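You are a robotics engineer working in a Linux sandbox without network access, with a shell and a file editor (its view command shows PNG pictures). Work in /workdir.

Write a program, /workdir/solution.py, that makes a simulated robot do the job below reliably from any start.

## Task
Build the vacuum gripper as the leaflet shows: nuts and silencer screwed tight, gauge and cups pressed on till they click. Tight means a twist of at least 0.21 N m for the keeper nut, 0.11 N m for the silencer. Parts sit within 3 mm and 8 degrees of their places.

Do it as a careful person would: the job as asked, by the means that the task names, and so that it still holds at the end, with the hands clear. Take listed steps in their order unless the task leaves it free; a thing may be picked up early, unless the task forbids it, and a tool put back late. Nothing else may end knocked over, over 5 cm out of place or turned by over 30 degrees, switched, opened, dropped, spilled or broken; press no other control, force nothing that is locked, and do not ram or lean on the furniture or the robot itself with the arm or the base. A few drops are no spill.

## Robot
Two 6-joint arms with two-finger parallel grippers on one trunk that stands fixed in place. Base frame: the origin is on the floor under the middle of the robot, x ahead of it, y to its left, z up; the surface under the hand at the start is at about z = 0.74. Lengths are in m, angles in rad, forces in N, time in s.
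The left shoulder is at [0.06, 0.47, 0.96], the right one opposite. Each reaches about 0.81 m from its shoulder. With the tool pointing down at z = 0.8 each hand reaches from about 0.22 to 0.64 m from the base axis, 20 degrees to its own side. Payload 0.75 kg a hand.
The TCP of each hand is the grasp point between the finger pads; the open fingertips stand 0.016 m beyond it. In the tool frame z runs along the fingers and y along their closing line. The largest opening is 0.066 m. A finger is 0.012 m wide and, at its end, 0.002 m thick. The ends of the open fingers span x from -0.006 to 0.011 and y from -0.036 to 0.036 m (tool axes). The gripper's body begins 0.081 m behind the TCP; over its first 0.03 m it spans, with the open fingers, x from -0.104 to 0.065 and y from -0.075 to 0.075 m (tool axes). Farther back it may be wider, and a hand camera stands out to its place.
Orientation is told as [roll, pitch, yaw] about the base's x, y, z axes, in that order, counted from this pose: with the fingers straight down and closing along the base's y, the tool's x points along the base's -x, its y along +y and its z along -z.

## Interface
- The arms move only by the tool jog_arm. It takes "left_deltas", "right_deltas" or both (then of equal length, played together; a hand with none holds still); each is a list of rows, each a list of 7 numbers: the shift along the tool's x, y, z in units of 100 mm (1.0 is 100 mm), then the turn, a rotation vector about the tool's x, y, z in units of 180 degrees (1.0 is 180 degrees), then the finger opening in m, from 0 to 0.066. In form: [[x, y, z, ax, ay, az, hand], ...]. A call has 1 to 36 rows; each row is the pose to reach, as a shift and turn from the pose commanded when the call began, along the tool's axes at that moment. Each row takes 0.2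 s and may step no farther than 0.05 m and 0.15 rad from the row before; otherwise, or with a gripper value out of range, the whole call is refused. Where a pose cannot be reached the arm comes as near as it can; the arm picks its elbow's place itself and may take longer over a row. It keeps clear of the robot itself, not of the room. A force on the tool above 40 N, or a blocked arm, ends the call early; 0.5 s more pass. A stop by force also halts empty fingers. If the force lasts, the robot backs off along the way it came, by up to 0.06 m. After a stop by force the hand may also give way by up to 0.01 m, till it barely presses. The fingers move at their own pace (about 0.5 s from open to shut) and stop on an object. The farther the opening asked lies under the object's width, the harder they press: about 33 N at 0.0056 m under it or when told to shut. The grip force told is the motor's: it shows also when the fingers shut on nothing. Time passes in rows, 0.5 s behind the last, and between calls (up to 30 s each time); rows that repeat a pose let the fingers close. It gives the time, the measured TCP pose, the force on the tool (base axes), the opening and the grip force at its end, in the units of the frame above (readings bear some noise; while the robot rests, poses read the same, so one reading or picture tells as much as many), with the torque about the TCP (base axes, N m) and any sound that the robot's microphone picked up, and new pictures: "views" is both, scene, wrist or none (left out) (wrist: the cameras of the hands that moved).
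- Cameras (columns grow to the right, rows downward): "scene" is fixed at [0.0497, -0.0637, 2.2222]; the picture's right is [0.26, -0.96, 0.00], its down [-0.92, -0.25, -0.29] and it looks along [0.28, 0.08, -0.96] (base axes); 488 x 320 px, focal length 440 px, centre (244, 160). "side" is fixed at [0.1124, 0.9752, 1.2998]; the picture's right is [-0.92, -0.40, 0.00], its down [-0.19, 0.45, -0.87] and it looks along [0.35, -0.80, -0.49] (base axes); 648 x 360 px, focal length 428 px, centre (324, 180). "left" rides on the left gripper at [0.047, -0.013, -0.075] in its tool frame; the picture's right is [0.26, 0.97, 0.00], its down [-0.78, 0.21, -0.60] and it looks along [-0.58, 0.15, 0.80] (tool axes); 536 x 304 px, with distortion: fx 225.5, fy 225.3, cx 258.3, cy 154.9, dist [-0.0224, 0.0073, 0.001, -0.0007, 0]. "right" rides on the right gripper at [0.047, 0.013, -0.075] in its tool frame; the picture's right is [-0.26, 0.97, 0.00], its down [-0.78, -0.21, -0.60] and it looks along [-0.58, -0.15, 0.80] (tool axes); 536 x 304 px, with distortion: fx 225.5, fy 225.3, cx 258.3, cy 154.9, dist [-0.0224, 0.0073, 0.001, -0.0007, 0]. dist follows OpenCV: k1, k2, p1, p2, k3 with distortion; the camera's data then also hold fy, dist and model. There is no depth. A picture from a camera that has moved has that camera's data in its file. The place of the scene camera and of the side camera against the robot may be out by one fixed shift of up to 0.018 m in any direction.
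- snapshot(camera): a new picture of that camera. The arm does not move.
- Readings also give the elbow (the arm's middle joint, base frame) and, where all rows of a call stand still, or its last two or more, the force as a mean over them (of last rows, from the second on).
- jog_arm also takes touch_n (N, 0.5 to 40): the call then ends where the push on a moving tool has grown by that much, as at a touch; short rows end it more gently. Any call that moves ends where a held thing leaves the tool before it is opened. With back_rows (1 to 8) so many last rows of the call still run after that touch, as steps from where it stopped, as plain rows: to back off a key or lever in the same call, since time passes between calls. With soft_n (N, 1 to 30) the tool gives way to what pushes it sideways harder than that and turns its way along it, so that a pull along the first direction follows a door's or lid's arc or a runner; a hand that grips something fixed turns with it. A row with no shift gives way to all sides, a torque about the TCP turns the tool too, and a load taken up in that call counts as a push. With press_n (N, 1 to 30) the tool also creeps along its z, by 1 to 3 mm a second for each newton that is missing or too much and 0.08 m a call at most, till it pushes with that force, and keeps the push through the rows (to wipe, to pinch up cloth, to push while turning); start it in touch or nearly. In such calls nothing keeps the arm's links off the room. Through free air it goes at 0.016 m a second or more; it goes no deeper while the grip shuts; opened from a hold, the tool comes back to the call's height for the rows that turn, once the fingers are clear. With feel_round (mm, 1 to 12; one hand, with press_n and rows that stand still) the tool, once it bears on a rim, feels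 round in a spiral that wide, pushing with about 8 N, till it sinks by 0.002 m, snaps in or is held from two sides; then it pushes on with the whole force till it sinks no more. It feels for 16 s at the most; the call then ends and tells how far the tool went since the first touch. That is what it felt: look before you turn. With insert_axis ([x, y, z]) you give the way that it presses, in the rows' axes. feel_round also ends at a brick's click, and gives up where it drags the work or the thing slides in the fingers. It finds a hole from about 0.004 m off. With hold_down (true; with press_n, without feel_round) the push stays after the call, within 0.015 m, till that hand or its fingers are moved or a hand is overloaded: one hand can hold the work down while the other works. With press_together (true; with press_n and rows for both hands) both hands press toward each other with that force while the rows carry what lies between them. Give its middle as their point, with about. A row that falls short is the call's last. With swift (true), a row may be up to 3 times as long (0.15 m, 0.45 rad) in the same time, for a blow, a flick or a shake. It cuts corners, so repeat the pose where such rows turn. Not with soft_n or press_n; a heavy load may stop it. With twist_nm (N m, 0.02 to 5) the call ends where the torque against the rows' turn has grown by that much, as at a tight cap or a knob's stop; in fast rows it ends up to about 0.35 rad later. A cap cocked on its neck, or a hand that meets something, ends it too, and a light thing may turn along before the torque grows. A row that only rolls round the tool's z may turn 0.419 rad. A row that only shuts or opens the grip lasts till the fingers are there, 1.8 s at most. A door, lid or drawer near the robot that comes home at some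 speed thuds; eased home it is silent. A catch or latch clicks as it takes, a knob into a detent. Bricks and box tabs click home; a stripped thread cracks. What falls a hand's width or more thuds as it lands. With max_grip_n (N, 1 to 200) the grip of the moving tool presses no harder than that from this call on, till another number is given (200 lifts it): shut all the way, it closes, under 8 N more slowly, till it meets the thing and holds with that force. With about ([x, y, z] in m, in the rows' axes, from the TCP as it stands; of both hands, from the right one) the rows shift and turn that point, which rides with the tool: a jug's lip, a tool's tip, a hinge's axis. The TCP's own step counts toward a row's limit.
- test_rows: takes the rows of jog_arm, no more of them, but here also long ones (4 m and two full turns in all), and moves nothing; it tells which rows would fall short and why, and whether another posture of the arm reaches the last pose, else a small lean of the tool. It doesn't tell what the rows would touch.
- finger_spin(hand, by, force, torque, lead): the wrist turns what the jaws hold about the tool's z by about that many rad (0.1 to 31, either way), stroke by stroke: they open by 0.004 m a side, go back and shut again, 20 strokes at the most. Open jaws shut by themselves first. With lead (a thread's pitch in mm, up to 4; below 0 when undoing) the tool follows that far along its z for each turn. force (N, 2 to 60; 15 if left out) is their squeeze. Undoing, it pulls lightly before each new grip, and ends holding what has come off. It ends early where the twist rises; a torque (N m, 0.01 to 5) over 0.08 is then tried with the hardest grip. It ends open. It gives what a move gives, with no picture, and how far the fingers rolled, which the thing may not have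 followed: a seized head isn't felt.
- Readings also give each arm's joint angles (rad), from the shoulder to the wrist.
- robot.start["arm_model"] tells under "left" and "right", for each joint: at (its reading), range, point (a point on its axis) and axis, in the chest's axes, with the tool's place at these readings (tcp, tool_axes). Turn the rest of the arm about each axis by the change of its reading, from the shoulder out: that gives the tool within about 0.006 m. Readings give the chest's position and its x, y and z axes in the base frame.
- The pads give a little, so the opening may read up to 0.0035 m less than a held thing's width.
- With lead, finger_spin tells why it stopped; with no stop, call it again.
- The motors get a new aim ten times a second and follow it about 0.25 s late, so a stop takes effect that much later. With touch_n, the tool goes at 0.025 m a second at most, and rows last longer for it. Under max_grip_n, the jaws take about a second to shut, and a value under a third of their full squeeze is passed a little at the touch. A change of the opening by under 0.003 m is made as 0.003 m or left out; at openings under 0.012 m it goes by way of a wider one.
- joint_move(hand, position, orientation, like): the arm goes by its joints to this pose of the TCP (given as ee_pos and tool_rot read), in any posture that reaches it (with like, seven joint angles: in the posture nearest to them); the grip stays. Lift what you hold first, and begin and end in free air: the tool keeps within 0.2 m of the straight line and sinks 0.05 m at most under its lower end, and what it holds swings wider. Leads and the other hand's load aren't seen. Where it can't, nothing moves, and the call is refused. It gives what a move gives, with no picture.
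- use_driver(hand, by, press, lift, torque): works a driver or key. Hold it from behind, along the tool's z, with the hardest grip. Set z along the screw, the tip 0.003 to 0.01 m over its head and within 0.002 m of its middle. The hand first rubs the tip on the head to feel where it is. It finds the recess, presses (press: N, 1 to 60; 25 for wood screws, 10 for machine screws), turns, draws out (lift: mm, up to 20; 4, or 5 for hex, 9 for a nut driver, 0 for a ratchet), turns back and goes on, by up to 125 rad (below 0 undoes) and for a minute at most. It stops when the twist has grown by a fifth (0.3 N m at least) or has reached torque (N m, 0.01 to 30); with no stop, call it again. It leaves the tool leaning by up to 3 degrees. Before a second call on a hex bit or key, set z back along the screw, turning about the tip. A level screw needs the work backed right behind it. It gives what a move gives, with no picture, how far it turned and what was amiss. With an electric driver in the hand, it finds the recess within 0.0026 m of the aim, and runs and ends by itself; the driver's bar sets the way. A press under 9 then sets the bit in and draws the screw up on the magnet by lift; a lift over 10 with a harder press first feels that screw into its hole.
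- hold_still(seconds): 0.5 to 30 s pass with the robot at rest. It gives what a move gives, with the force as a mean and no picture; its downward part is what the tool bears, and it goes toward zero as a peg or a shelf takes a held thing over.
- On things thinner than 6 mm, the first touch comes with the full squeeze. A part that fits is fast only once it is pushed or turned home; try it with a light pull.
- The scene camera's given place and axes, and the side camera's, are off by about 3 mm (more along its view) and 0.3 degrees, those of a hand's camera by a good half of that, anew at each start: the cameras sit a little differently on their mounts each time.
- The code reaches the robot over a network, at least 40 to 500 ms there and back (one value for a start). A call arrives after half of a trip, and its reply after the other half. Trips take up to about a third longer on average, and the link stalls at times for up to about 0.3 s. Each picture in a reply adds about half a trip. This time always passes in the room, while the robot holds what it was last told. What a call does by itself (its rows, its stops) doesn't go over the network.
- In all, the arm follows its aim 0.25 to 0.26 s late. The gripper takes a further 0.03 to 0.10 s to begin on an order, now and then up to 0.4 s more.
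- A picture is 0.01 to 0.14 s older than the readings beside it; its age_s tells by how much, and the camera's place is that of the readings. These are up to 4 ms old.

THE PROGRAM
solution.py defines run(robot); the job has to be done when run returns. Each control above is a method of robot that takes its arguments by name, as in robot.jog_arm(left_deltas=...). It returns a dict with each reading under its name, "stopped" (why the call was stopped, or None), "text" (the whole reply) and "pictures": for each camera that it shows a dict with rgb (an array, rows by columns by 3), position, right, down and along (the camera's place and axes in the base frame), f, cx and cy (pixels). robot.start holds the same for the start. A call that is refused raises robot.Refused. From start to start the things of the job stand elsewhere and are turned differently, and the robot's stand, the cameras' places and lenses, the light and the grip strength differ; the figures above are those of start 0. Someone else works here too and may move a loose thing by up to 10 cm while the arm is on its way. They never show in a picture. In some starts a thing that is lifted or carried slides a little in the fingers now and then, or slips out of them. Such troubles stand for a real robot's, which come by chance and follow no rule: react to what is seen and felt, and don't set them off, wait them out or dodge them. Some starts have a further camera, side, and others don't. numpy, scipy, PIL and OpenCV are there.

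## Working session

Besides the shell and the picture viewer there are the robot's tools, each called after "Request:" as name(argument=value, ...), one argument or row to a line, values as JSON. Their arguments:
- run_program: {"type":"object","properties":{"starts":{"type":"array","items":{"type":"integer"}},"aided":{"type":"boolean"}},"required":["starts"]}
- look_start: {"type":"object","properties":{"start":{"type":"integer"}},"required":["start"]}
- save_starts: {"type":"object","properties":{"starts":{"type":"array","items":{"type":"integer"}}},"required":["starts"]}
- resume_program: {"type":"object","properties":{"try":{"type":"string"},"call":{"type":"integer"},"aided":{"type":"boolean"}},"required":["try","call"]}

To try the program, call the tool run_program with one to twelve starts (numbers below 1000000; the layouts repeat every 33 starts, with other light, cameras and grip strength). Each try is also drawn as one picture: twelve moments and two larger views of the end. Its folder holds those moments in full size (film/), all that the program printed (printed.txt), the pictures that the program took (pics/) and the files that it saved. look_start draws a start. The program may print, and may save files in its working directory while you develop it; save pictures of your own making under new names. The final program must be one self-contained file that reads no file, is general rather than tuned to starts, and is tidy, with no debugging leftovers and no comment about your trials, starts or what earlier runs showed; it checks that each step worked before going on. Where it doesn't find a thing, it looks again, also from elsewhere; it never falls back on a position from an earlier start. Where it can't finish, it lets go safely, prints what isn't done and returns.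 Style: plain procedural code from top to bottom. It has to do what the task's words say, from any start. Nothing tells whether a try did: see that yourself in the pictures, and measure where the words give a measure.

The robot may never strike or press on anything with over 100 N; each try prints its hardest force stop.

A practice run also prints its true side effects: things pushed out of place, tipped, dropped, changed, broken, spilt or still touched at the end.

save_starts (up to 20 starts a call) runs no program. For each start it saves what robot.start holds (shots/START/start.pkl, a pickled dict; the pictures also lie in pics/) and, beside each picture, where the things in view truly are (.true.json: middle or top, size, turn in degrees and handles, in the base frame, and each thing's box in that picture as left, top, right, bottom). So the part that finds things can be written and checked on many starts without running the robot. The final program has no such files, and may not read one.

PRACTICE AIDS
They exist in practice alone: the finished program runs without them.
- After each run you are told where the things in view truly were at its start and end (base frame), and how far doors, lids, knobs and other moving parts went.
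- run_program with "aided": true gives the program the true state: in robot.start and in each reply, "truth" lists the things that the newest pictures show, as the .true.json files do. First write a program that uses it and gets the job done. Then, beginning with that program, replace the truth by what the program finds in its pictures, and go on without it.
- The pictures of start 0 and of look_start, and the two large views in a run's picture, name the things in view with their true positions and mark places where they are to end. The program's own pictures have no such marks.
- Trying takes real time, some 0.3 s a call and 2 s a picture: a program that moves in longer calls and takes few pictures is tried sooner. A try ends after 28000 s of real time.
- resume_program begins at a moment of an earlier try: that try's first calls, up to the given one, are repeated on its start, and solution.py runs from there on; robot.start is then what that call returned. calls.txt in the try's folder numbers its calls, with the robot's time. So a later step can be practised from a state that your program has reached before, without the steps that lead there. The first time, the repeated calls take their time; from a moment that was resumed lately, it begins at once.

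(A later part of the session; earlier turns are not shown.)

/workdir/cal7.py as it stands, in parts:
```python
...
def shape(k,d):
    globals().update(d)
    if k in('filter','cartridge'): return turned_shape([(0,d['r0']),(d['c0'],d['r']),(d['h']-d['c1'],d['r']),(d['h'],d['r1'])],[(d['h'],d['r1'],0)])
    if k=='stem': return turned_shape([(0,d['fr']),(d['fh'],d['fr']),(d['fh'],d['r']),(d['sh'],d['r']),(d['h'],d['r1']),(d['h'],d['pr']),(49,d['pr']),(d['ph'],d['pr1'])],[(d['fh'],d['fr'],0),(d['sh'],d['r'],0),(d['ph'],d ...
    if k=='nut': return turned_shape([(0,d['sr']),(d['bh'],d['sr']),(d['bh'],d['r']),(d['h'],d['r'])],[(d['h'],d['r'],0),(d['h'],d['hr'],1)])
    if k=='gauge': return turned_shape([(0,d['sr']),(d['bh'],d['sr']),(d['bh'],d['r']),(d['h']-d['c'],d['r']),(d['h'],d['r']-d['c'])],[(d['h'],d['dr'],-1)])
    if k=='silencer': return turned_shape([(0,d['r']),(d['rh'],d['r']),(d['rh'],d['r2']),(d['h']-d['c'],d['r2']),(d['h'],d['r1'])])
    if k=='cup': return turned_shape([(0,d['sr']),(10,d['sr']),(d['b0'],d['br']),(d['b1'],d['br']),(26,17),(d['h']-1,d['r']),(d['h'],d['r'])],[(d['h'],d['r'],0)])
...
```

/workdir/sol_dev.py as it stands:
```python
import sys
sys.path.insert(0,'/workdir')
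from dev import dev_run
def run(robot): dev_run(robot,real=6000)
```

```bash
cd /workdir; cp sol_dev.py solution.py; awk '/PLAN cartridge/,/BUILT cartridge/' runs/023_start125/notes.txt | cut -c1-190 | head -90; cat pl.py sv.py
```

```text
  66/60 #24 PLAN cartridge [0 -118] left True 1.74 lean 35 from [362 231 740] to [489 -63 775]
  75/66 #26   part cartridge m0.78 n71 s1 c0.64 up1.00
  75/66 #26 approach cartridge miss [-3.6 -0.8 -44.5] turn 8.0 off [-2.7 -2.3 0.4]
  78/68 #28   part cartridge m0.83 n104 s1 c0.94 up1.00
  78/68 #28 approach cartridge miss [-0.4 -1.8 -17.1] turn 4.0 off [-3.3 -2.8 0.4]
  80/71 #30   part cartridge m0.85 n108 s0 c0.95 up1.00
  80/71 #30 approach cartridge miss [0.8 -1.1 -1.5] turn 14.0 off [-3.2 -2.7 0.5]
  83/73 #32   part cartridge m0.88 n110 s0 c0.94 up1.00
  83/73 #32 approach cartridge miss [-0.2 0.7 0.2] turn 16.0 off [-3.2 -2.4 0.2]
  85/75 #33 closed 16.7
  87/79 #35   held m0.93 n68 s0 | m0.94 n68 s0 |  [0.2 0.2 -0.4][0 2 -0]
  94/86 #37   held m0.89 n64 s0 | m0.90 n65 s0 |  [0.1 0.1 -0][0 1 -0]
  94/86 #37 offer m0.74 n157 s2 miss [-0 2.2 -37.7] turn [1 -4 0] TRUE [485 -70] foot 812.0 tilt 0 yaw 40.0
  96/90 #39   held m0.86 n61 s1 | m0.88 n63 s0 |  [0.1 -0.1 -0.8][0 2 -0]
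  96/90 #39 offer m0.76 n149 s0 miss [0.6 0.5 -25.6] turn [-0 -7 0] TRUE [484 -68] foot 800.0 tilt 0 yaw 40.0
  99/93 #41   held m0.90 n66 s1 | m0.90 n66 s0 |  [0.2 -0 -0.5][0 2 -0]
  99/93 #41 offer m0.79 n154 s2 miss [-0.1 -0.6 -19.3] turn [-2 -10 0] TRUE [485 -67] foot 794.0 tilt 0 yaw 40.0
 101/96 #43   held m0.86 n62 s0 | m0.88 n64 s0 |  [0 -0 -0][-0 1 0]
 101/97 #43 offer m0.78 n151 s2 miss [0.7 -0.8 -19.7] turn [-8 -14 0] TRUE [484 -67] foot 794.0 tilt 0 yaw 40.0
 103/101 #45   held m0.85 n60 s0 | m0.85 n61 s0 |  [-0.1 0 0.2][0 0 -0]
 103/101 #45 offer m0.76 n150 s2 miss [-0.6 1.2 -21.5] turn [-8 -13 0] TRUE [486 -69] foot 796.0 tilt 0 yaw 40.0
 106/104 #47   held m0.93 n66 s0 | m0.93 n67 s0 |  [-0 -0.1 0.1][0 0 -0]
 106/104 #47 offer m0.78 n149 s3 miss [0.1 -1.5 -18.6] turn [-14 -19 0] TRUE [485 -66] foot 793.0 tilt 1 yaw 40.0
 108/107 #49   held m0.90 n65 s0 | m0.90 n65 s0 |  [0 0.1 -0.1][-0 0 0]
 108/108 #49 offer m0.79 n153 s1 miss [0.5 -0.3 -19.7] turn [-14 -19 0] TRUE [485 -68] foot 794.0 tilt 1 yaw 40.0
 110/109 #50 entered 14.5 18.0 F [-10.0, 12.0, 1.0] M [0.14, 0.17, 0.0] op 16.3 
 112/110 #51 entered 14.5 15.7 F [5.0, -5.0, 8.0] M [0.34, 0.29, 0.0] op 16.3 
 113/112 #52 press 3.0 h 16.2 d [0.3 -0.3 -0][-6 -7 0] F [-3.0, 4.0, 2.0] M [-0.26, -0.23, -0.04] op 16.3 
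 114/113 #53 press 5.8 h 14.9 d [-0 0.1 -0][-3 -4 0] F [3.0, -6.0, 6.0] M [0.0, 0.1, 0.04] op 16.3 
 115/114 #54 press 7.0 h 14.6 d [-1.2 -0.4 -0][-1 -4 -2] F [-0.0, 1.0, 6.0] M [-0.17, -0.25, 0.03] op 16.3 
 116/115 #55 press 9.9 h 15.2 d [-0.1 0.2 -0][-1 -3 0] F [-4.0, 5.0, 9.0] M [-0.34, -0.26, 0.05] op 16.3 
 117/117 #56 press 13.4 h 15.7 d [-0.5 -0.1 -0][-2 -1 -1] F [-1.0, -0.0, 11.0] M [-0.37, -0.3, -0.03] op 16.3 
 118/118 #57 press 16.0 h 9.2 d [-2 2.2 0][10 7 -2] F [9.0, -12.0, 16.0] M [0.08, 0.2, 0.01] op 16.7 
 120/119 #58 press 15.0 h 9.8 d [-2.1 2 0][8 9 -4] F [-8.0, 11.0, 16.0] M [-0.05, -0.09, 0.01] op 16.7 
 121/120 #59 press 16.0 h 8.4 d [-2.4 2 0][9 11 -4] F [-10.0, 13.0, 19.0] M [0.08, 0.02, 0.02] op 16.7 
 122/121 #60 press 16.0 h 7.1 d [-1.2 1.2 0][15 12 -5] F [-10.0, 12.0, 20.0] M [-0.04, 0.05, -0.01] op 16.7 
 123/123 #61 press 16.0 h 6.5 d [-1.1 0.6 0][20 14 -5] F [-14.0, 18.0, 21.0] M [0.0, 0.04, -0.02] op 16.7 
 124/124 #62 press 16.0 h 6.1 d [-0.1 0.4 0][17 10 -1] F [-7.0, 7.0, 19.0] M [0.31, 0.25, 0.0] op 16.7 
 125/126 #63 press 16.0 h 6.1 d [0.4 -0.4 0][14 7 -2] F [-3.0, 3.0, 18.0] M [0.23, 0.14, -0.02] op 16.3 
 126/127 #64 press 16.0 h 4.7 d [0.2 -0.1 0][14 10 -3] F [-2.0, 2.0, 18.0] M [0.24, 0.16, 0.0] op 16.3 
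 128/129 #65 press 16.0 h 4.8 d [0.3 -0.3 0][13 10 -3] F [-4.0, 4.0, 18.0] M [0.25, 0.27, 0.02] op 16.3 
 129/130 #66 press 16.0 h 2.2 d [0.6 -0.6 0][13 6 -2] F [2.0, -3.0, 16.0] M [0.19, 0.16, 0.01] op 16.3 
 130/134 #67 press 15.9 h 0.2 d [0.5 -0.4 0][12 8 -4] F [4.0, -5.0, 16.0] M [0.16, 0.11, 0.0] op 16.3 
 134/141 #71   part cartridge m0.82 n70 s3 c0.71 up1.00
 134/141 #71 SEATED cartridge [0.2 -0.1 6.8] TRUE [485 -68] foot 781.0 tilt 0 yaw 41.0
 140/145 #74 press 6.0 h 7.2 d [-0 0.1 -0][-2 -4 -1] F [3.0, -5.0, 8.0] M [0.09, 0.04, 0.01] op 0.0 
 141/146 #75 press 9.1 h 7.1 d [-0.6 0.4 0][1 1 -0] F [-1.0, 1.0, 10.0] M [-0.27, -0.13, 0.01] op 0.0 
 142/147 #76 press 12.5 h 5.8 d [-0.8 0.6 0][2 2 -0] F [-3.0, 2.0, 14.0] M [-0.1, -0.02, 0.04] op 0.0 
 143/149 #77 press 13.6 h 6.1 d [-0.1 1.1 0][9 0 -1] F [-8.0, 10.0, 15.0] M [-0.18, -0.05, -0.02] op 0.0 
 144/151 #78 press 17.5 h 5.6 d [-0 1.4 0][10 -1 -1] F [5.0, -5.0, 20.0] M [0.2, 0.17, 0.01] op 0.0 
 145/152 #79 press 19.4 h 3.4 d [-0.5 2 0][13 1 -1] F [-1.0, 2.0, 22.0] M [-0.19, -0.15, -0.01] op 0.0 
 146/153 #80 press 19.7 h 4.7 d [0.1 1.2 0][13 3 0] F [-8.0, 10.0, 21.0] M [-0.23, -0.09, 0.0] op 0.0 
 147/154 #81 press 24.2 h 2.7 d [-0.1 1.6 0][16 8 -6] F [-6.0, 8.0, 23.0] M [-0.3, -0.24, 0.05] op 0.0 
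 148/156 #82 press 24.7 h 2.6 d [-1.1 1 0][16 8 -6] F [-2.0, 2.0, 26.0] M [0.1, 0.15, 0.01] op 0.0 
 150/157 #83 press 29.6 h 2.6 d [-0.9 1.1 0][18 7 -7] F [-2.0, 2.0, 29.0] M [-0.05, 0.07, -0.01] op 0.0 
 151/158 #84 press 31.0 h 2.6 d [-0.7 0.9 0][17 12 -1] F [0.0, -0.0, 30.0] M [0.03, 0.14, -0.05] op 0.0 
 152/160 #85 press 31.0 h 2.6 d [0.1 1.6 0][19 10 -4] F [3.0, -4.0, 31.0] M [0.13, 0.12, 0.07] op 0.0 
 153/161 #86 TOP 3.1 False
 156/165 #89   part cartridge m0.86 n67 s1 c0.58 up1.00
 156/165 #89 SEATED cartridge [-0.2 -0 1.9] TRUE [485 -67] foot 776.0 tilt 3 yaw 41.0
 156/165 #89 BUILT cartridge [0 -118]
"""offline plan check: whole job on truth/scene positions"""
from sv import *
def why(kind,seat):
    G=grips_of(kind);s=' puts%s'%[len(seat_stances(a,kind,seat,G,blocks())) for a in world['arms']]
    for p in loose_parts(kind):
        if p['T'] is None: s+=' lost';continue
        R=blocks(p);g=gaps(middle_of(p)[None]*[1,1,0]+[0,0,0.745],R)[0];k=np.argsort(g)[1:3]
        s+=' at%s gets%s free%s near%s'%(mm(p['T'][:2,3],0),[len(stances(a,kind,p['T'],G,0.02,R)) for a in world['arms']],[len(stances(a,kind,p['T'],G,0.02,R[:1])) for a in world['arms']],[(round(1000*g[i]),round(1000*(R[i,7]-TABLE))) for i in k])
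    return s
def plan_all(verbose=False):
    out=[];make=0
    for name,places in STEPS:
        kind=KINDS[name]
        for xy in places:
            seat=world['plate']@at_mm(*xy,kind['seat']);t=time.time()
            for hop in range(7):
                for p in loose_parts(kind): p['seen']=p['seen'] or (p['T'] is not None and not upright(p['T']))
                c=next_carry(kind,seat)
                if c is None: out.append('NOPLAN:%s%s'%(name,xy)+why(kind,seat));break
                lean=round(math.degrees(math.acos(-c['grip'][2,2])))
                if verbose: print(name,xy,c['arm']['name'],c['final'],'%.1f'%c['cost'],lean,mm(c['from'][:2,3],0),mm(c['to'][:2,3],0),'%.1fs'%(time.time()-t))
                if c['cost']>6: out.append('%s:c%.0f'%(name,c['cost']))
                if c['final']:
                    c['part'].update(T=seat,built=True)
                    if kind['joint']=='thread': out.append('%s%.1f/%d'%(name[:3],arc_of(c['arm'],kind,seat,c['grip'],blocks(c['part']))[0],lean))
                    break
                c['part'].update(T=c['to'],seen=True);make+=1;out+=['early:'+c['part']['kind']['name']]*(c['part']['kind'] is not kind)
            else: out.append('LOOP:'+name)
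            if c is None or not c['final']:
                L=[p for p in loose_parts(kind)];L[0].update(T=seat,built=True)
    return 'hops %d'%make,*out
if __name__=='__main__':
 for run in sys.argv[1].split(','):
  for s in list(map(int,sys.argv[2:])) or starts(run):
    t=time.time();survey_of(run,s);print(s,*plan_all(len(sys.argv)==3),'%.0fs'%(time.time()-t),flush=True)
"""offline scene survey on logged parked pictures: python sv.py RUN [starts]"""
from dev import *
import geo,sys,mont,time,glob,re
core.say=lambda *a:None
def survey_of(run,s):
    world.clear();L=load(run,s);st=L[0]['r'];e=[e for e in L if e['call']=='snapshot' and 'scene' in e['r']['pictures']][0]
    world.update(built=list(PLATE),arms=[make_arm(h,st) for h in('left','right')],empty=[],handled=set())
    world['parts']=[dict(kind=k,T=None,seen=False,built=False) for k in KINDS.values() for _ in range(k['count'])]
    v=make_view('scene',e['r']['pictures']['scene']);find_table(v);P=find_plate(v)
    if P is None: return v,None,None
    v['T']=shifted(v['T'],UP*(PLATE_TOP-P[2,3]));P[2,3]=PLATE_TOP;world['plate']=P;survey_scene(v)
    return v,P,e['r'].get('truth') or geo.truth(s%33)
def picture(v):
    im=cv2.resize(v['rgb'].astype(np.uint8)[...,::-1],None,fx=2,fy=2,interpolation=cv2.INTER_CUBIC);px=lambda P:np.rint((pixels(v,apply(inverse(v['T']),P))+0.5)*2-0.5).astype(np.int32)
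    cv2.polylines(im,[px(np.column_stack([world['table'],np.full(len(world['table']),TABLE)]))],True,(255,255,0))
    for pts,m in world['covers']: cv2.polylines(im,[cv2.convexHull(px(pts))],True,(255,0,255))
    for u in px(apply(world['plate'],[(0,-0.118,0)])): cv2.circle(im,tuple(u),9,(0,255,0))
    for p in world['parts']:
        if p['T'] is not None:
            h=cv2.convexHull(px(apply(p['T'],p['kind']['corners'])));cv2.polylines(im,[h],True,(0,255,255));cv2.putText(im,p['kind']['name'][:3],tuple(h[:,0].max(0)),0,0.4,(255,255,255))
    return im
def starts(run): return sorted(int(re.search(r'start(\d+)',f)[1]) for f in glob.glob('/workdir/runs/%s_start*'%run))
if __name__=='__main__':
 for run in sys.argv[1].split(','):
  for s in list(map(int,sys.argv[2:])) or starts(run):
    t=time.time();v,P,tr=survey_of(run,s)
    if P is None: print(s,'NO PLATE');continue
    cv2.imwrite('v/s%d.jpg'%s,picture(v));E=[];out=[]
    for x in tr:
        if x['name'] not in NAMES: continue
        C=[p for p in world['parts'] if p['T'] is not None and p['kind']['name']==NAMES[x['name']]]
        d=[middle_of(p)[:2]-x['centre'][:2] for p in C];k=np.argmin([np.linalg.norm(a) for a in d]) if C else None
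        if k is None or np.linalg.norm(d[k])>0.03: out.append('miss:%s%s'%(NAMES[x['name']],'' if 'box' in x else '(hid)'))
        else:
            E.append(d[k])
            if upright(C[k]['T'])!=(x['tilt']<10): out.append('tilt:'+NAMES[x['name']])
    E=np.array(E);E-=np.median(E,0)
    print(s,'%.1fs'%(time.time()-t),mm(P[:2,3],0),'yaw %.1f'%math.degrees(yaw_of(P)),'furn',len(world['furniture']),'err %.1f'%(1000*np.linalg.norm(E,axis=1).max()),'low',*['%s%.2f'%(p['kind']['name'][:3],p['score']) for p in world['parts'] if p['T'] is not None and p['score']<0.45],'lying',*[p['kind']['name'] for p in world['parts'] if p['T'] is not None and not upright(p['T'])],'lost',*[p['kind']['name'] for p in world['parts'] if p['T'] is None],*out)
```

```bash
cd /workdir; for s in 125 126 127 128 129 130; do echo == $s; grep -E "SEATED (cartridge|filter)|TOP|STOP" runs/023_start$s/notes.txt | grep -v torque | cut -c1-150 | head -24; done
```

```text
== 125
 134/141 #71 SEATED cartridge [0.2 -0.1 6.8] TRUE [485 -68] foot 781.0 tilt 0 yaw 41.0
 153/161 #86 TOP 3.1 False
 156/165 #89 SEATED cartridge [-0.2 -0 1.9] TRUE [485 -67] foot 776.0 tilt 3 yaw 41.0
 219/259 #128 SEATED filter [0.3 0.2 -0.6] TRUE [525 120] foot 773.0 tilt 0 yaw 54.0
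 239/294 #143 TOP -0.5 False
 241/299 #146 SEATED filter [0.3 0.1 -0.5] TRUE [525 120] foot 772.0 tilt 0 yaw 55.0
 294/392 #181 SEATED filter [0.1 0 0.3] TRUE [525 -20] foot 772.0 tilt 0 yaw 152.0
 312/424 #194 TOP 0.4 False
 315/429 #197 SEATED filter [-0 0.1 -0.1] TRUE [525 -20] foot 772.0 tilt 1 yaw 152.0
 357/499 #227 SEATED filter [0 0.1 0.2] TRUE [445 120] foot 773.0 tilt 0 yaw -147.0
 376/532 #241 TOP -0.9 False
 378/536 #244 SEATED filter [0.1 -0 -0.8] TRUE [445 120] foot 772.0 tilt 0 yaw -147.0
 430/616 #281 SEATED filter [-0.3 -0.2 0.3] TRUE [445 -20] foot 772.0 tilt 2 yaw -147.0
 448/644 #294 TOP 0.0 False
 451/647 #297 SEATED filter [0.1 -0.4 0.1] TRUE [445 -20] foot 772.0 tilt 0 yaw -147.0
== 126
 103/108 #61 SEATED cartridge [-0.2 0.2 -0.3] TRUE [485 -18] foot 773.0 tilt 3 yaw 50.0
 118/123 #76 TOP -2.1 False
 120/126 #79 SEATED cartridge [0.1 -0.1 -1.7] TRUE [485 -18] foot 772.0 tilt 0 yaw 50.0
 169/188 #117 SEATED filter [-0.4 0.4 -0.2] TRUE [525 170] foot 772.0 tilt 3 yaw 4.0
 183/213 #131 TOP 0.1 False
 185/216 #134 SEATED filter [0.1 -0.3 0.3] TRUE [525 170] foot 772.0 tilt 0 yaw 4.0
 225/285 #169 SEATED filter [-0.1 0 5.7] TRUE [525 30] foot 778.0 tilt 0 yaw 32.0
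 243/319 #187 TOP 0.7 False
 245/323 #190 SEATED filter [-0.1 -0.3 0.3] TRUE [525 30] foot 772.0 tilt 0 yaw 33.0
 282/394 #224 SEATED filter [0.2 0.1 -0.8] TRUE [445 170] foot 772.0 tilt 1 yaw -52.0
 294/418 #236 STOP stopped in row 1 (left hand): the force on the tool passed its limit at 41 N (the readings are from after the stop); the commanded 
 294/418 #236 TOP -0.5 False
 296/423 #239 SEATED filter [0.3 -0.1 -0.7] TRUE [445 170] foot 772.0 tilt 0 yaw -51.0
 336/496 #277 SEATED filter [-0.2 -0.1 0.2] TRUE [445 30] foot 772.0 tilt 0 yaw 153.0
 350/520 #290 TOP 0.5 False
 352/524 #293 SEATED filter [-0.1 -0.1 0.1] TRUE [445 30] foot 772.0 tilt 0 yaw 153.0
== 127
 157/153 #76 SEATED cartridge [0.1 0.1 0.2] TRUE [485 -67] foot 774.0 tilt 1 yaw 46.0
 175/174 #91 TOP -1.5 False
 178/178 #94 SEATED cartridge [0.1 0.2 -1.9] TRUE [485 -68] foot 772.0 tilt 0 yaw 46.0
 236/268 #131 SEATED filter [-0.2 -0.2 -0.1] TRUE [525 120] foot 772.0 tilt 1 yaw -168.0
 256/303 #147 TOP -0.6 False
 258/309 #150 SEATED filter [-0.2 -0.3 0.1] TRUE [525 120] foot 772.0 tilt 0 yaw -168.0
 298/379 #180 SEATED filter [-0.3 0.1 0.2] TRUE [525 -20] foot 772.0 tilt 2 yaw 1.0
 318/415 #196 TOP -0.5 False
 320/420 #199 SEATED filter [-0 -0.1 -0.1] TRUE [525 -20] foot 772.0 tilt 0 yaw 1.0
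 380/513 #237 SEATED filter [0 -0.1 -1.2] TRUE [445 120] foot 772.0 tilt 1 yaw 34.0
 398/545 #251 TOP -0.3 False
 400/549 #254 SEATED filter [-0.1 -0.1 -0.3] TRUE [445 120] foot 772.0 tilt 0 yaw 34.0
== 128
 104/108 #59 SEATED cartridge [-0 0.1 -0.1] TRUE [485 -18] foot 774.0 tilt 0 yaw 121.0
 119/122 #72 TOP -0.2 False
 121/125 #75 SEATED cartridge [-0 -0 -1.9] TRUE [485 -18] foot 772.0 tilt 0 yaw 121.0
 169/184 #108 SEATED filter [-0 0.4 0.2] TRUE [525 170] foot 773.0 tilt 0 yaw -137.0
 185/211 #123 TOP 1.2 False
 187/214 #126 SEATED filter [0.2 0.3 -0.4] TRUE [525 170] foot 772.0 tilt 0 yaw -137.0
 226/287 #163 SEATED filter [-0.3 0 1.5] TRUE [525 30] foot 773.0 tilt 1 yaw 144.0
 241/314 #177 TOP 0.4 False
 243/317 #180 SEATED filter [-0.1 -0.1 0.5] TRUE [525 30] foot 772.0 tilt 1 yaw 144.0
 291/407 #225 SEATED filter [-0.2 -0.1 0.4] TRUE [445 170] foot 772.0 tilt 2 yaw -177.0
 305/435 #238 TOP 2.0 False
 307/439 #241 SEATED filter [-0 -0.3 0.3] TRUE [445 170] foot 772.0 tilt 0 yaw -177.0
 349/513 #273 SEATED filter [0 -0.4 2.5] TRUE [445 30] foot 775.0 tilt 1 yaw 70.0
 366/546 #289 TOP 0.8 False
 368/550 #292 SEATED filter [-0 -0 0.1] TRUE [445 30] foot 772.0 tilt 2 yaw 70.0
 727/1163 #517 STOP stopped in row 1 (left hand): the force on the tool passed its limit at 40 N (the readings are from after the stop); the commanded
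== 129
 129/134 #82 SEATED cartridge [-0 0 -0.4] TRUE [485 -18] foot 773.0 tilt 0 yaw 102.0
 143/151 #97 TOP -2.6 False
 145/154 #100 SEATED cartridge [0.1 -0 -1.8] TRUE [485 -18] foot 772.0 tilt 0 yaw 102.0
 194/236 #143 SEATED filter [0.4 0.2 4.2] TRUE [525 170] foot 777.0 tilt 1 yaw -26.0
 208/261 #158 TOP 0.1 False
 210/264 #161 SEATED filter [0.3 0.1 -0.2] TRUE [525 170] foot 772.0 tilt 0 yaw -26.0
 253/344 #198 SEATED filter [-0.4 -0 0.8] TRUE [525 30] foot 773.0 tilt 1 yaw -107.0
 266/367 #212 TOP 1.3 False
 268/371 #215 SEATED filter [-0.2 0 0.2] TRUE [525 30] foot 772.0 tilt 0 yaw -108.0
 304/437 #249 SEATED filter [-0.2 0.1 -0.4] TRUE [445 170] foot 773.0 tilt 3 yaw 43.0
 316/459 #262 TOP -0.3 False
 318/463 #265 SEATED filter [-0.2 0.1 -0.7] TRUE [445 170] foot 772.0 tilt 3 yaw 43.0
 355/531 #300 SEATED filter [-0.3 -0.1 0.2] TRUE [445 30] foot 772.0 tilt 1 yaw 139.0
 368/556 #314 TOP 2.5 False
 370/559 #317 SEATED filter [-0.2 -0.3 0.6] TRUE [445 30] foot 772.0 tilt 0 yaw 139.0
== 130
 112/113 #67 SEATED cartridge [-0 -0 -0.3] TRUE [434 -69] foot 774.0 tilt 0 yaw 61.0
 128/130 #82 TOP -1.4 False
 130/132 #85 SEATED cartridge [0.5 0.5 -1] TRUE [435 -68] foot 773.0 tilt 2 yaw 61.0
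 177/202 #120 SEATED filter [0.1 -0.1 2] TRUE [475 120] foot 774.0 tilt 0 yaw -5.0
 198/231 #140 STOP stopped in row 1 (left hand): the force on the tool passed its limit at 41 N (the readings are from after the stop); the commanded 
 198/231 #140 TOP -0.1 False
 200/235 #143 SEATED filter [0.3 -0.1 0.1] TRUE [475 120] foot 772.0 tilt 1 yaw -5.0
 239/305 #176 SEATED filter [-0.3 -0.5 0.6] TRUE [475 -20] foot 772.0 tilt 1 yaw -98.0
 252/329 #188 STOP stopped in row 1 (left hand): the force on the tool passed its limit at 40 N (the readings are from after the stop); the commanded 
 252/329 #188 TOP 0.5 False
 254/333 #191 SEATED filter [-0.2 -0.6 0.3] TRUE [475 -20] foot 772.0 tilt 0 yaw -98.0
 288/393 #220 SEATED filter [0.3 -0.1 -0.6] TRUE [395 120] foot 772.0 tilt 1 yaw -112.0
 301/420 #233 TOP 0.6 False
 304/424 #236 SEATED filter [0.1 -0.2 -0.7] TRUE [395 120] foot 772.0 tilt 0 yaw -112.0
 348/501 #274 SEATED filter [0.2 -0.3 0.7] TRUE [395 -20] foot 773.0 tilt 1 yaw -7.0
 364/532 #289 TOP -0.5 False
 366/536 #292 SEATED filter [-0 -0.4 -0.1] TRUE [395 -20] foot 772.0 tilt 0 yaw -8.0
```

```bash
cd /workdir; awk '/SEATED cartridge/,/BUILT cartridge/' runs/023_start130/notes.txt | cut -c1-150 | head -40;  awk '/SEATED cartridge/,/BUILT cartridge/' runs/023_start128/notes.txt | cut -c1-150 | head -30
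```

```text
 112/113 #67 SEATED cartridge [-0 -0 -0.3] TRUE [434 -69] foot 774.0 tilt 0 yaw 61.0
 114/115 #69   part cartridge m0.67 n41 s2 c0.61 up1.00
 114/115 #69 approach cartridge miss [0.5 0.6 -42.8] turn 6.0 off [-0.8 1.7 5.1]
 117/117 #71   part cartridge m0.67 n47 s1 c0.64 up1.00
 117/117 #71 approach cartridge miss [-1.5 -3 -18.2] turn 10.0 off [-0.4 1 6.1]
 119/120 #73   part cartridge m0.66 n51 s1 c0.66 up1.00
 119/120 #73 approach cartridge miss [-0.6 -1.1 -1.4] turn 17.0 off [-0.9 0.9 5.5]
 121/123 #75   part cartridge m0.68 n53 s0 c0.67 up1.00
 121/123 #75 approach cartridge miss [0.5 0.4 1.6] turn 32.0 off [-0.5 0.5 6]
 122/124 #77   part cartridge m0.67 n52 s0 c0.69 up1.00
 122/124 #77 approach cartridge miss [-0.7 0.6 -0.4] turn 43.0 off [-0.4 0.1 6.3]
 126/128 #80 press 6.0 h -1.8 d [-2.2 -4 -0.1][-15 14 -2] F [2.0, 3.0, 5.0] M [-0.16, 0.12, -0.03] op 0.0 
 127/129 #81 press 5.0 h -1.0 d [0.8 -0.9 -0][-9 8 -4] F [-14.0, -16.0, 12.0] M [0.0, 0.07, 0.01] op 0.0 
 128/130 #82 TOP -1.4 False
 130/132 #85   part cartridge m0.73 n49 s2 c0.75 up1.00
 130/132 #85 SEATED cartridge [0.5 0.5 -1] TRUE [435 -68] foot 773.0 tilt 2 yaw 61.0
 130/132 #85 BUILT cartridge [0 -118]
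 104/108 #59 SEATED cartridge [-0 0.1 -0.1] TRUE [485 -18] foot 774.0 tilt 0 yaw 121.0
 109/112 #62 press 6.0 h -0.3 d [-0.2 1.1 0][4 8 1] F [-9.0, 10.0, 10.0] M [-0.03, -0.05, 0.0] op 0.0 
 110/113 #63 press 9.1 h -0.8 d [-0.4 -0 0][4 6 1] F [-6.0, 6.0, 13.0] M [0.1, 0.1, -0.02] op 0.0 
 111/114 #64 press 11.1 h -1.9 d [-0.5 -0.3 0][6 4 5] F [-0.0, 0.0, 15.0] M [0.01, 0.05, 0.0] op 0.0 
 112/115 #65 press 12.5 h -1.9 d [0.1 0.3 0][5 5 4] F [1.0, -2.0, 17.0] M [0.32, 0.16, 0.0] op 0.0 
 113/115 #66 press 16.2 h -2.1 d [-0.3 0.4 0][6 7 4] F [-6.0, 6.0, 18.0] M [-0.07, -0.21, -0.02] op 0.0 
 114/116 #67 press 20.2 h -1.8 d [-0.6 0.7 0][8 9 2] F [-8.0, 8.0, 21.0] M [-0.15, -0.19, 0.03] op 0.0 
 115/117 #68 press 24.7 h -2.7 d [-0.6 0.7 0][9 10 4] F [-8.0, 8.0, 23.0] M [-0.18, -0.28, -0.01] op 0.0 
 116/118 #69 press 26.3 h -2.3 d [-0.3 0.8 0][11 10 3] F [-9.0, 9.0, 26.0] M [-0.2, -0.19, -0.01] op 0.0 
 117/120 #70 press 31.0 h -1.7 d [-0.2 0.7 0][11 10 3] F [-3.0, 3.0, 31.0] M [-0.06, -0.07, -0.04] op 0.0 
 118/121 #71 press 31.0 h -1.7 d [-0.1 0.8 0][12 9 4] F [-3.0, 5.0, 32.0] M [-0.19, -0.23, 0.0] op 0.0 
 119/122 #72 TOP -0.2 False
 121/125 #75   part cartridge m0.83 n60 s0 c0.57 up1.00
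 121/125 #75 SEATED cartridge [-0 -0 -1.9] TRUE [485 -18] foot 772.0 tilt 0 yaw 121.0
 121/125 #75 BUILT cartridge [0 -118]
```

```bash
cd /workdir; awk '/BUILT gauge/,0' runs/023_start125/notes.txt | cut -c1-170 | head -50; grep -A12 "BUILT filter \[-40 70" runs/023_start127/notes.txt | cut -c1-170; tail -42 runs/023_start127/notes.txt | cut -c1-150
```

```text
1512/3844 #764 BUILT gauge [0 118]
1521/3857 #767 scene cup 0.96 [730 -412 740] 1.0
1521/3857 #767 scene cup 0.96 [336 -2 740] 1.0
1521/3857 #767 scene cup 0.96 [608 -104 740] 1.0
1521/3857 #767 scene cup 0.96 [606 -237 740] 1.0
1521/3858 #767 scene silencer 0.94 [787 364 740] 1.0
1532/3871 #769   part silencer m0.62 n46 s1 c0.85 up0.00
1532/3871 #769 TROUBLE no silencer is found that can be taken
1542/3885 #772 scene cup 0.96 [731 -412 740] 1.0
1542/3885 #772 scene cup 0.96 [608 -104 740] 1.0
1542/3885 #772 scene cup 0.96 [605 -237 740] 1.0
1542/3885 #772 scene cup 0.96 [336 -2 740] 1.0
1542/3885 #772 TROUBLE no silencer is found that can be taken
1542/3892 #773 scene cup 0.96 [731 -412 740] 1.0
1542/3892 #773 scene cup 0.96 [336 -2 740] 1.0
1542/3892 #773 scene cup 0.96 [608 -104 740] 1.0
1542/3892 #773 scene cup 0.95 [606 -237 740] 1.0
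1542/3892 #773 TROUBLE no silencer is found that can be taken
 400/549 #254 BUILT filter [-40 70]
 400/549 #254 GONE filter [861 -66 755]
 400/549 #254 TROUBLE no filter is found that can be taken
 409/562 #257 scene bar 0.89 [410 -304 740] 1.0
 409/563 #257 scene bar 0.81 [299 -147 740] 1.0
 409/563 #257 scene cup 0.97 [527 -278 740] 1.0
 409/563 #257 scene cup 0.96 [533 -184 740] 1.0
 409/563 #257 scene cup 0.96 [639 -393 740] 1.0
 409/563 #257 scene nut 0.87 [494 -380 740] 1.0
 409/563 #257 scene nut 0.49 [863 131 740] 1.0
 409/563 #257 scene gauge 0.91 [762 360 740] 1.0
 409/563 #257 scene silencer 0.90 [298 391 740] 1.0
 409/563 #257 scene filter 0.65 [856 258 740] 1.0
 393/536 #247 press 27.2 h -0.4 d [0.5 0.2 -0][3 2 2] F [-4.0, 5.0, 30.0] M [0.09, -0.05, -0.08] op 0.0 
 394/538 #248 press 31.0 h -1.5 d [0.3 0.4 -0][4 3 2] F [-1.0, 2.0, 33.0] M [0.15, 0.03, -0.08] op 0.0 
 395/540 #249 press 31.0 h -1.5 d [0.3 0.4 -0][4 3 2] F [3.0, -1.0, 36.0] M [0.42, 0.32, -0.07] op 0.0 
 396/542 #250 press 31.0 h -1.5 d [0.3 0.4 -0][4 3 2] F [4.0, -0.0, 36.0] M [0.35, 0.24, -0.05] op 0.0 
 398/545 #251 TOP -0.3 False
 400/549 #254   part filter m0.78 n48 s0 c0.70 up1.00
 400/549 #254 SEATED filter [-0.1 -0.1 -0.3] TRUE [445 120] foot 772.0 tilt 0 yaw 34.0
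 400/549 #254 BUILT filter [-40 70]
 400/549 #254 GONE filter [861 -66 755]
 400/549 #254 TROUBLE no filter is found that can be taken
 409/562 #257 scene bar 0.89 [410 -304 740] 1.0
 409/563 #257 scene bar 0.81 [299 -147 740] 1.0
 409/563 #257 scene cup 0.97 [527 -278 740] 1.0
 409/563 #257 scene cup 0.96 [533 -184 740] 1.0
 409/563 #257 scene cup 0.96 [639 -393 740] 1.0
 409/563 #257 scene nut 0.87 [494 -380 740] 1.0
 409/563 #257 scene nut 0.49 [863 131 740] 1.0
 409/563 #257 scene gauge 0.91 [762 360 740] 1.0
 409/563 #257 scene silencer 0.90 [298 391 740] 1.0
 409/563 #257 scene filter 0.65 [856 258 740] 1.0
 409/563 #257 scene stem 0.92 [452 354 740] 1.0
 409/563 #257 scene stem 0.92 [646 367 740] 1.0
 409/563 #257 scene stem 0.88 [500 272 740] 1.0
 409/563 #257 scene stem 0.61 [315 172 740] 1.0
 409/564 #257 GONE filter [856 258 755]
 409/564 #257 TROUBLE no filter is found that can be taken
 409/569 #258 scene bar 0.89 [299 -147 740] 1.0
 409/569 #258 scene bar 0.89 [411 -304 740] 1.0
 409/569 #258 scene cup 0.97 [527 -277 740] 1.0
 409/569 #258 scene cup 0.97 [534 -183 740] 1.0
 409/569 #258 scene cup 0.95 [639 -393 740] 1.0
 409/569 #258 scene nut 0.89 [493 -381 740] 1.0
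 409/569 #258 scene nut 0.51 [861 218 740] 1.0
 409/569 #258 scene gauge 0.91 [762 360 740] 1.0
 409/569 #258 scene silencer 0.90 [297 392 740] 1.0
 409/569 #258 scene filter 0.67 [864 -103 740] 1.0
 409/570 #258 scene stem 0.92 [646 367 740] 1.0
 409/570 #258 scene stem 0.90 [452 354 740] 1.0
 409/570 #258 scene stem 0.89 [497 273 740] 1.0
 409/570 #258 scene stem 0.61 [314 167 740] 1.0
 409/570 #258 GONE filter [864 -103 755]
 409/570 #258 TROUBLE no filter is found that can be taken
```

```bash
cd /workdir; python sv.py 023 127 125; ls runs/023_start125/*part.jpg | tail -1; python - <<'E'
import cv2,glob,numpy as np
a=cv2.imread('v/s127.jpg');b=cv2.imread(sorted(glob.glob('runs/023_start125/*part.jpg'))[-1])
b=cv2.resize(b,(a.shape[1],int(b.shape[0]*a.shape[1]/b.shape[1])))
cv2.imwrite('v/t.jpg',np.vstack([a,b]))
E
```

```text
127 1.9s [487 41] yaw -0.0 furn 16 err 3.6 low lying lost miss:filter(hid) miss:filter(hid)
125 1.9s [492 50] yaw 0.4 furn 16 err 4.7 low lying lost
runs/023_start125/0769_part.jpg
```

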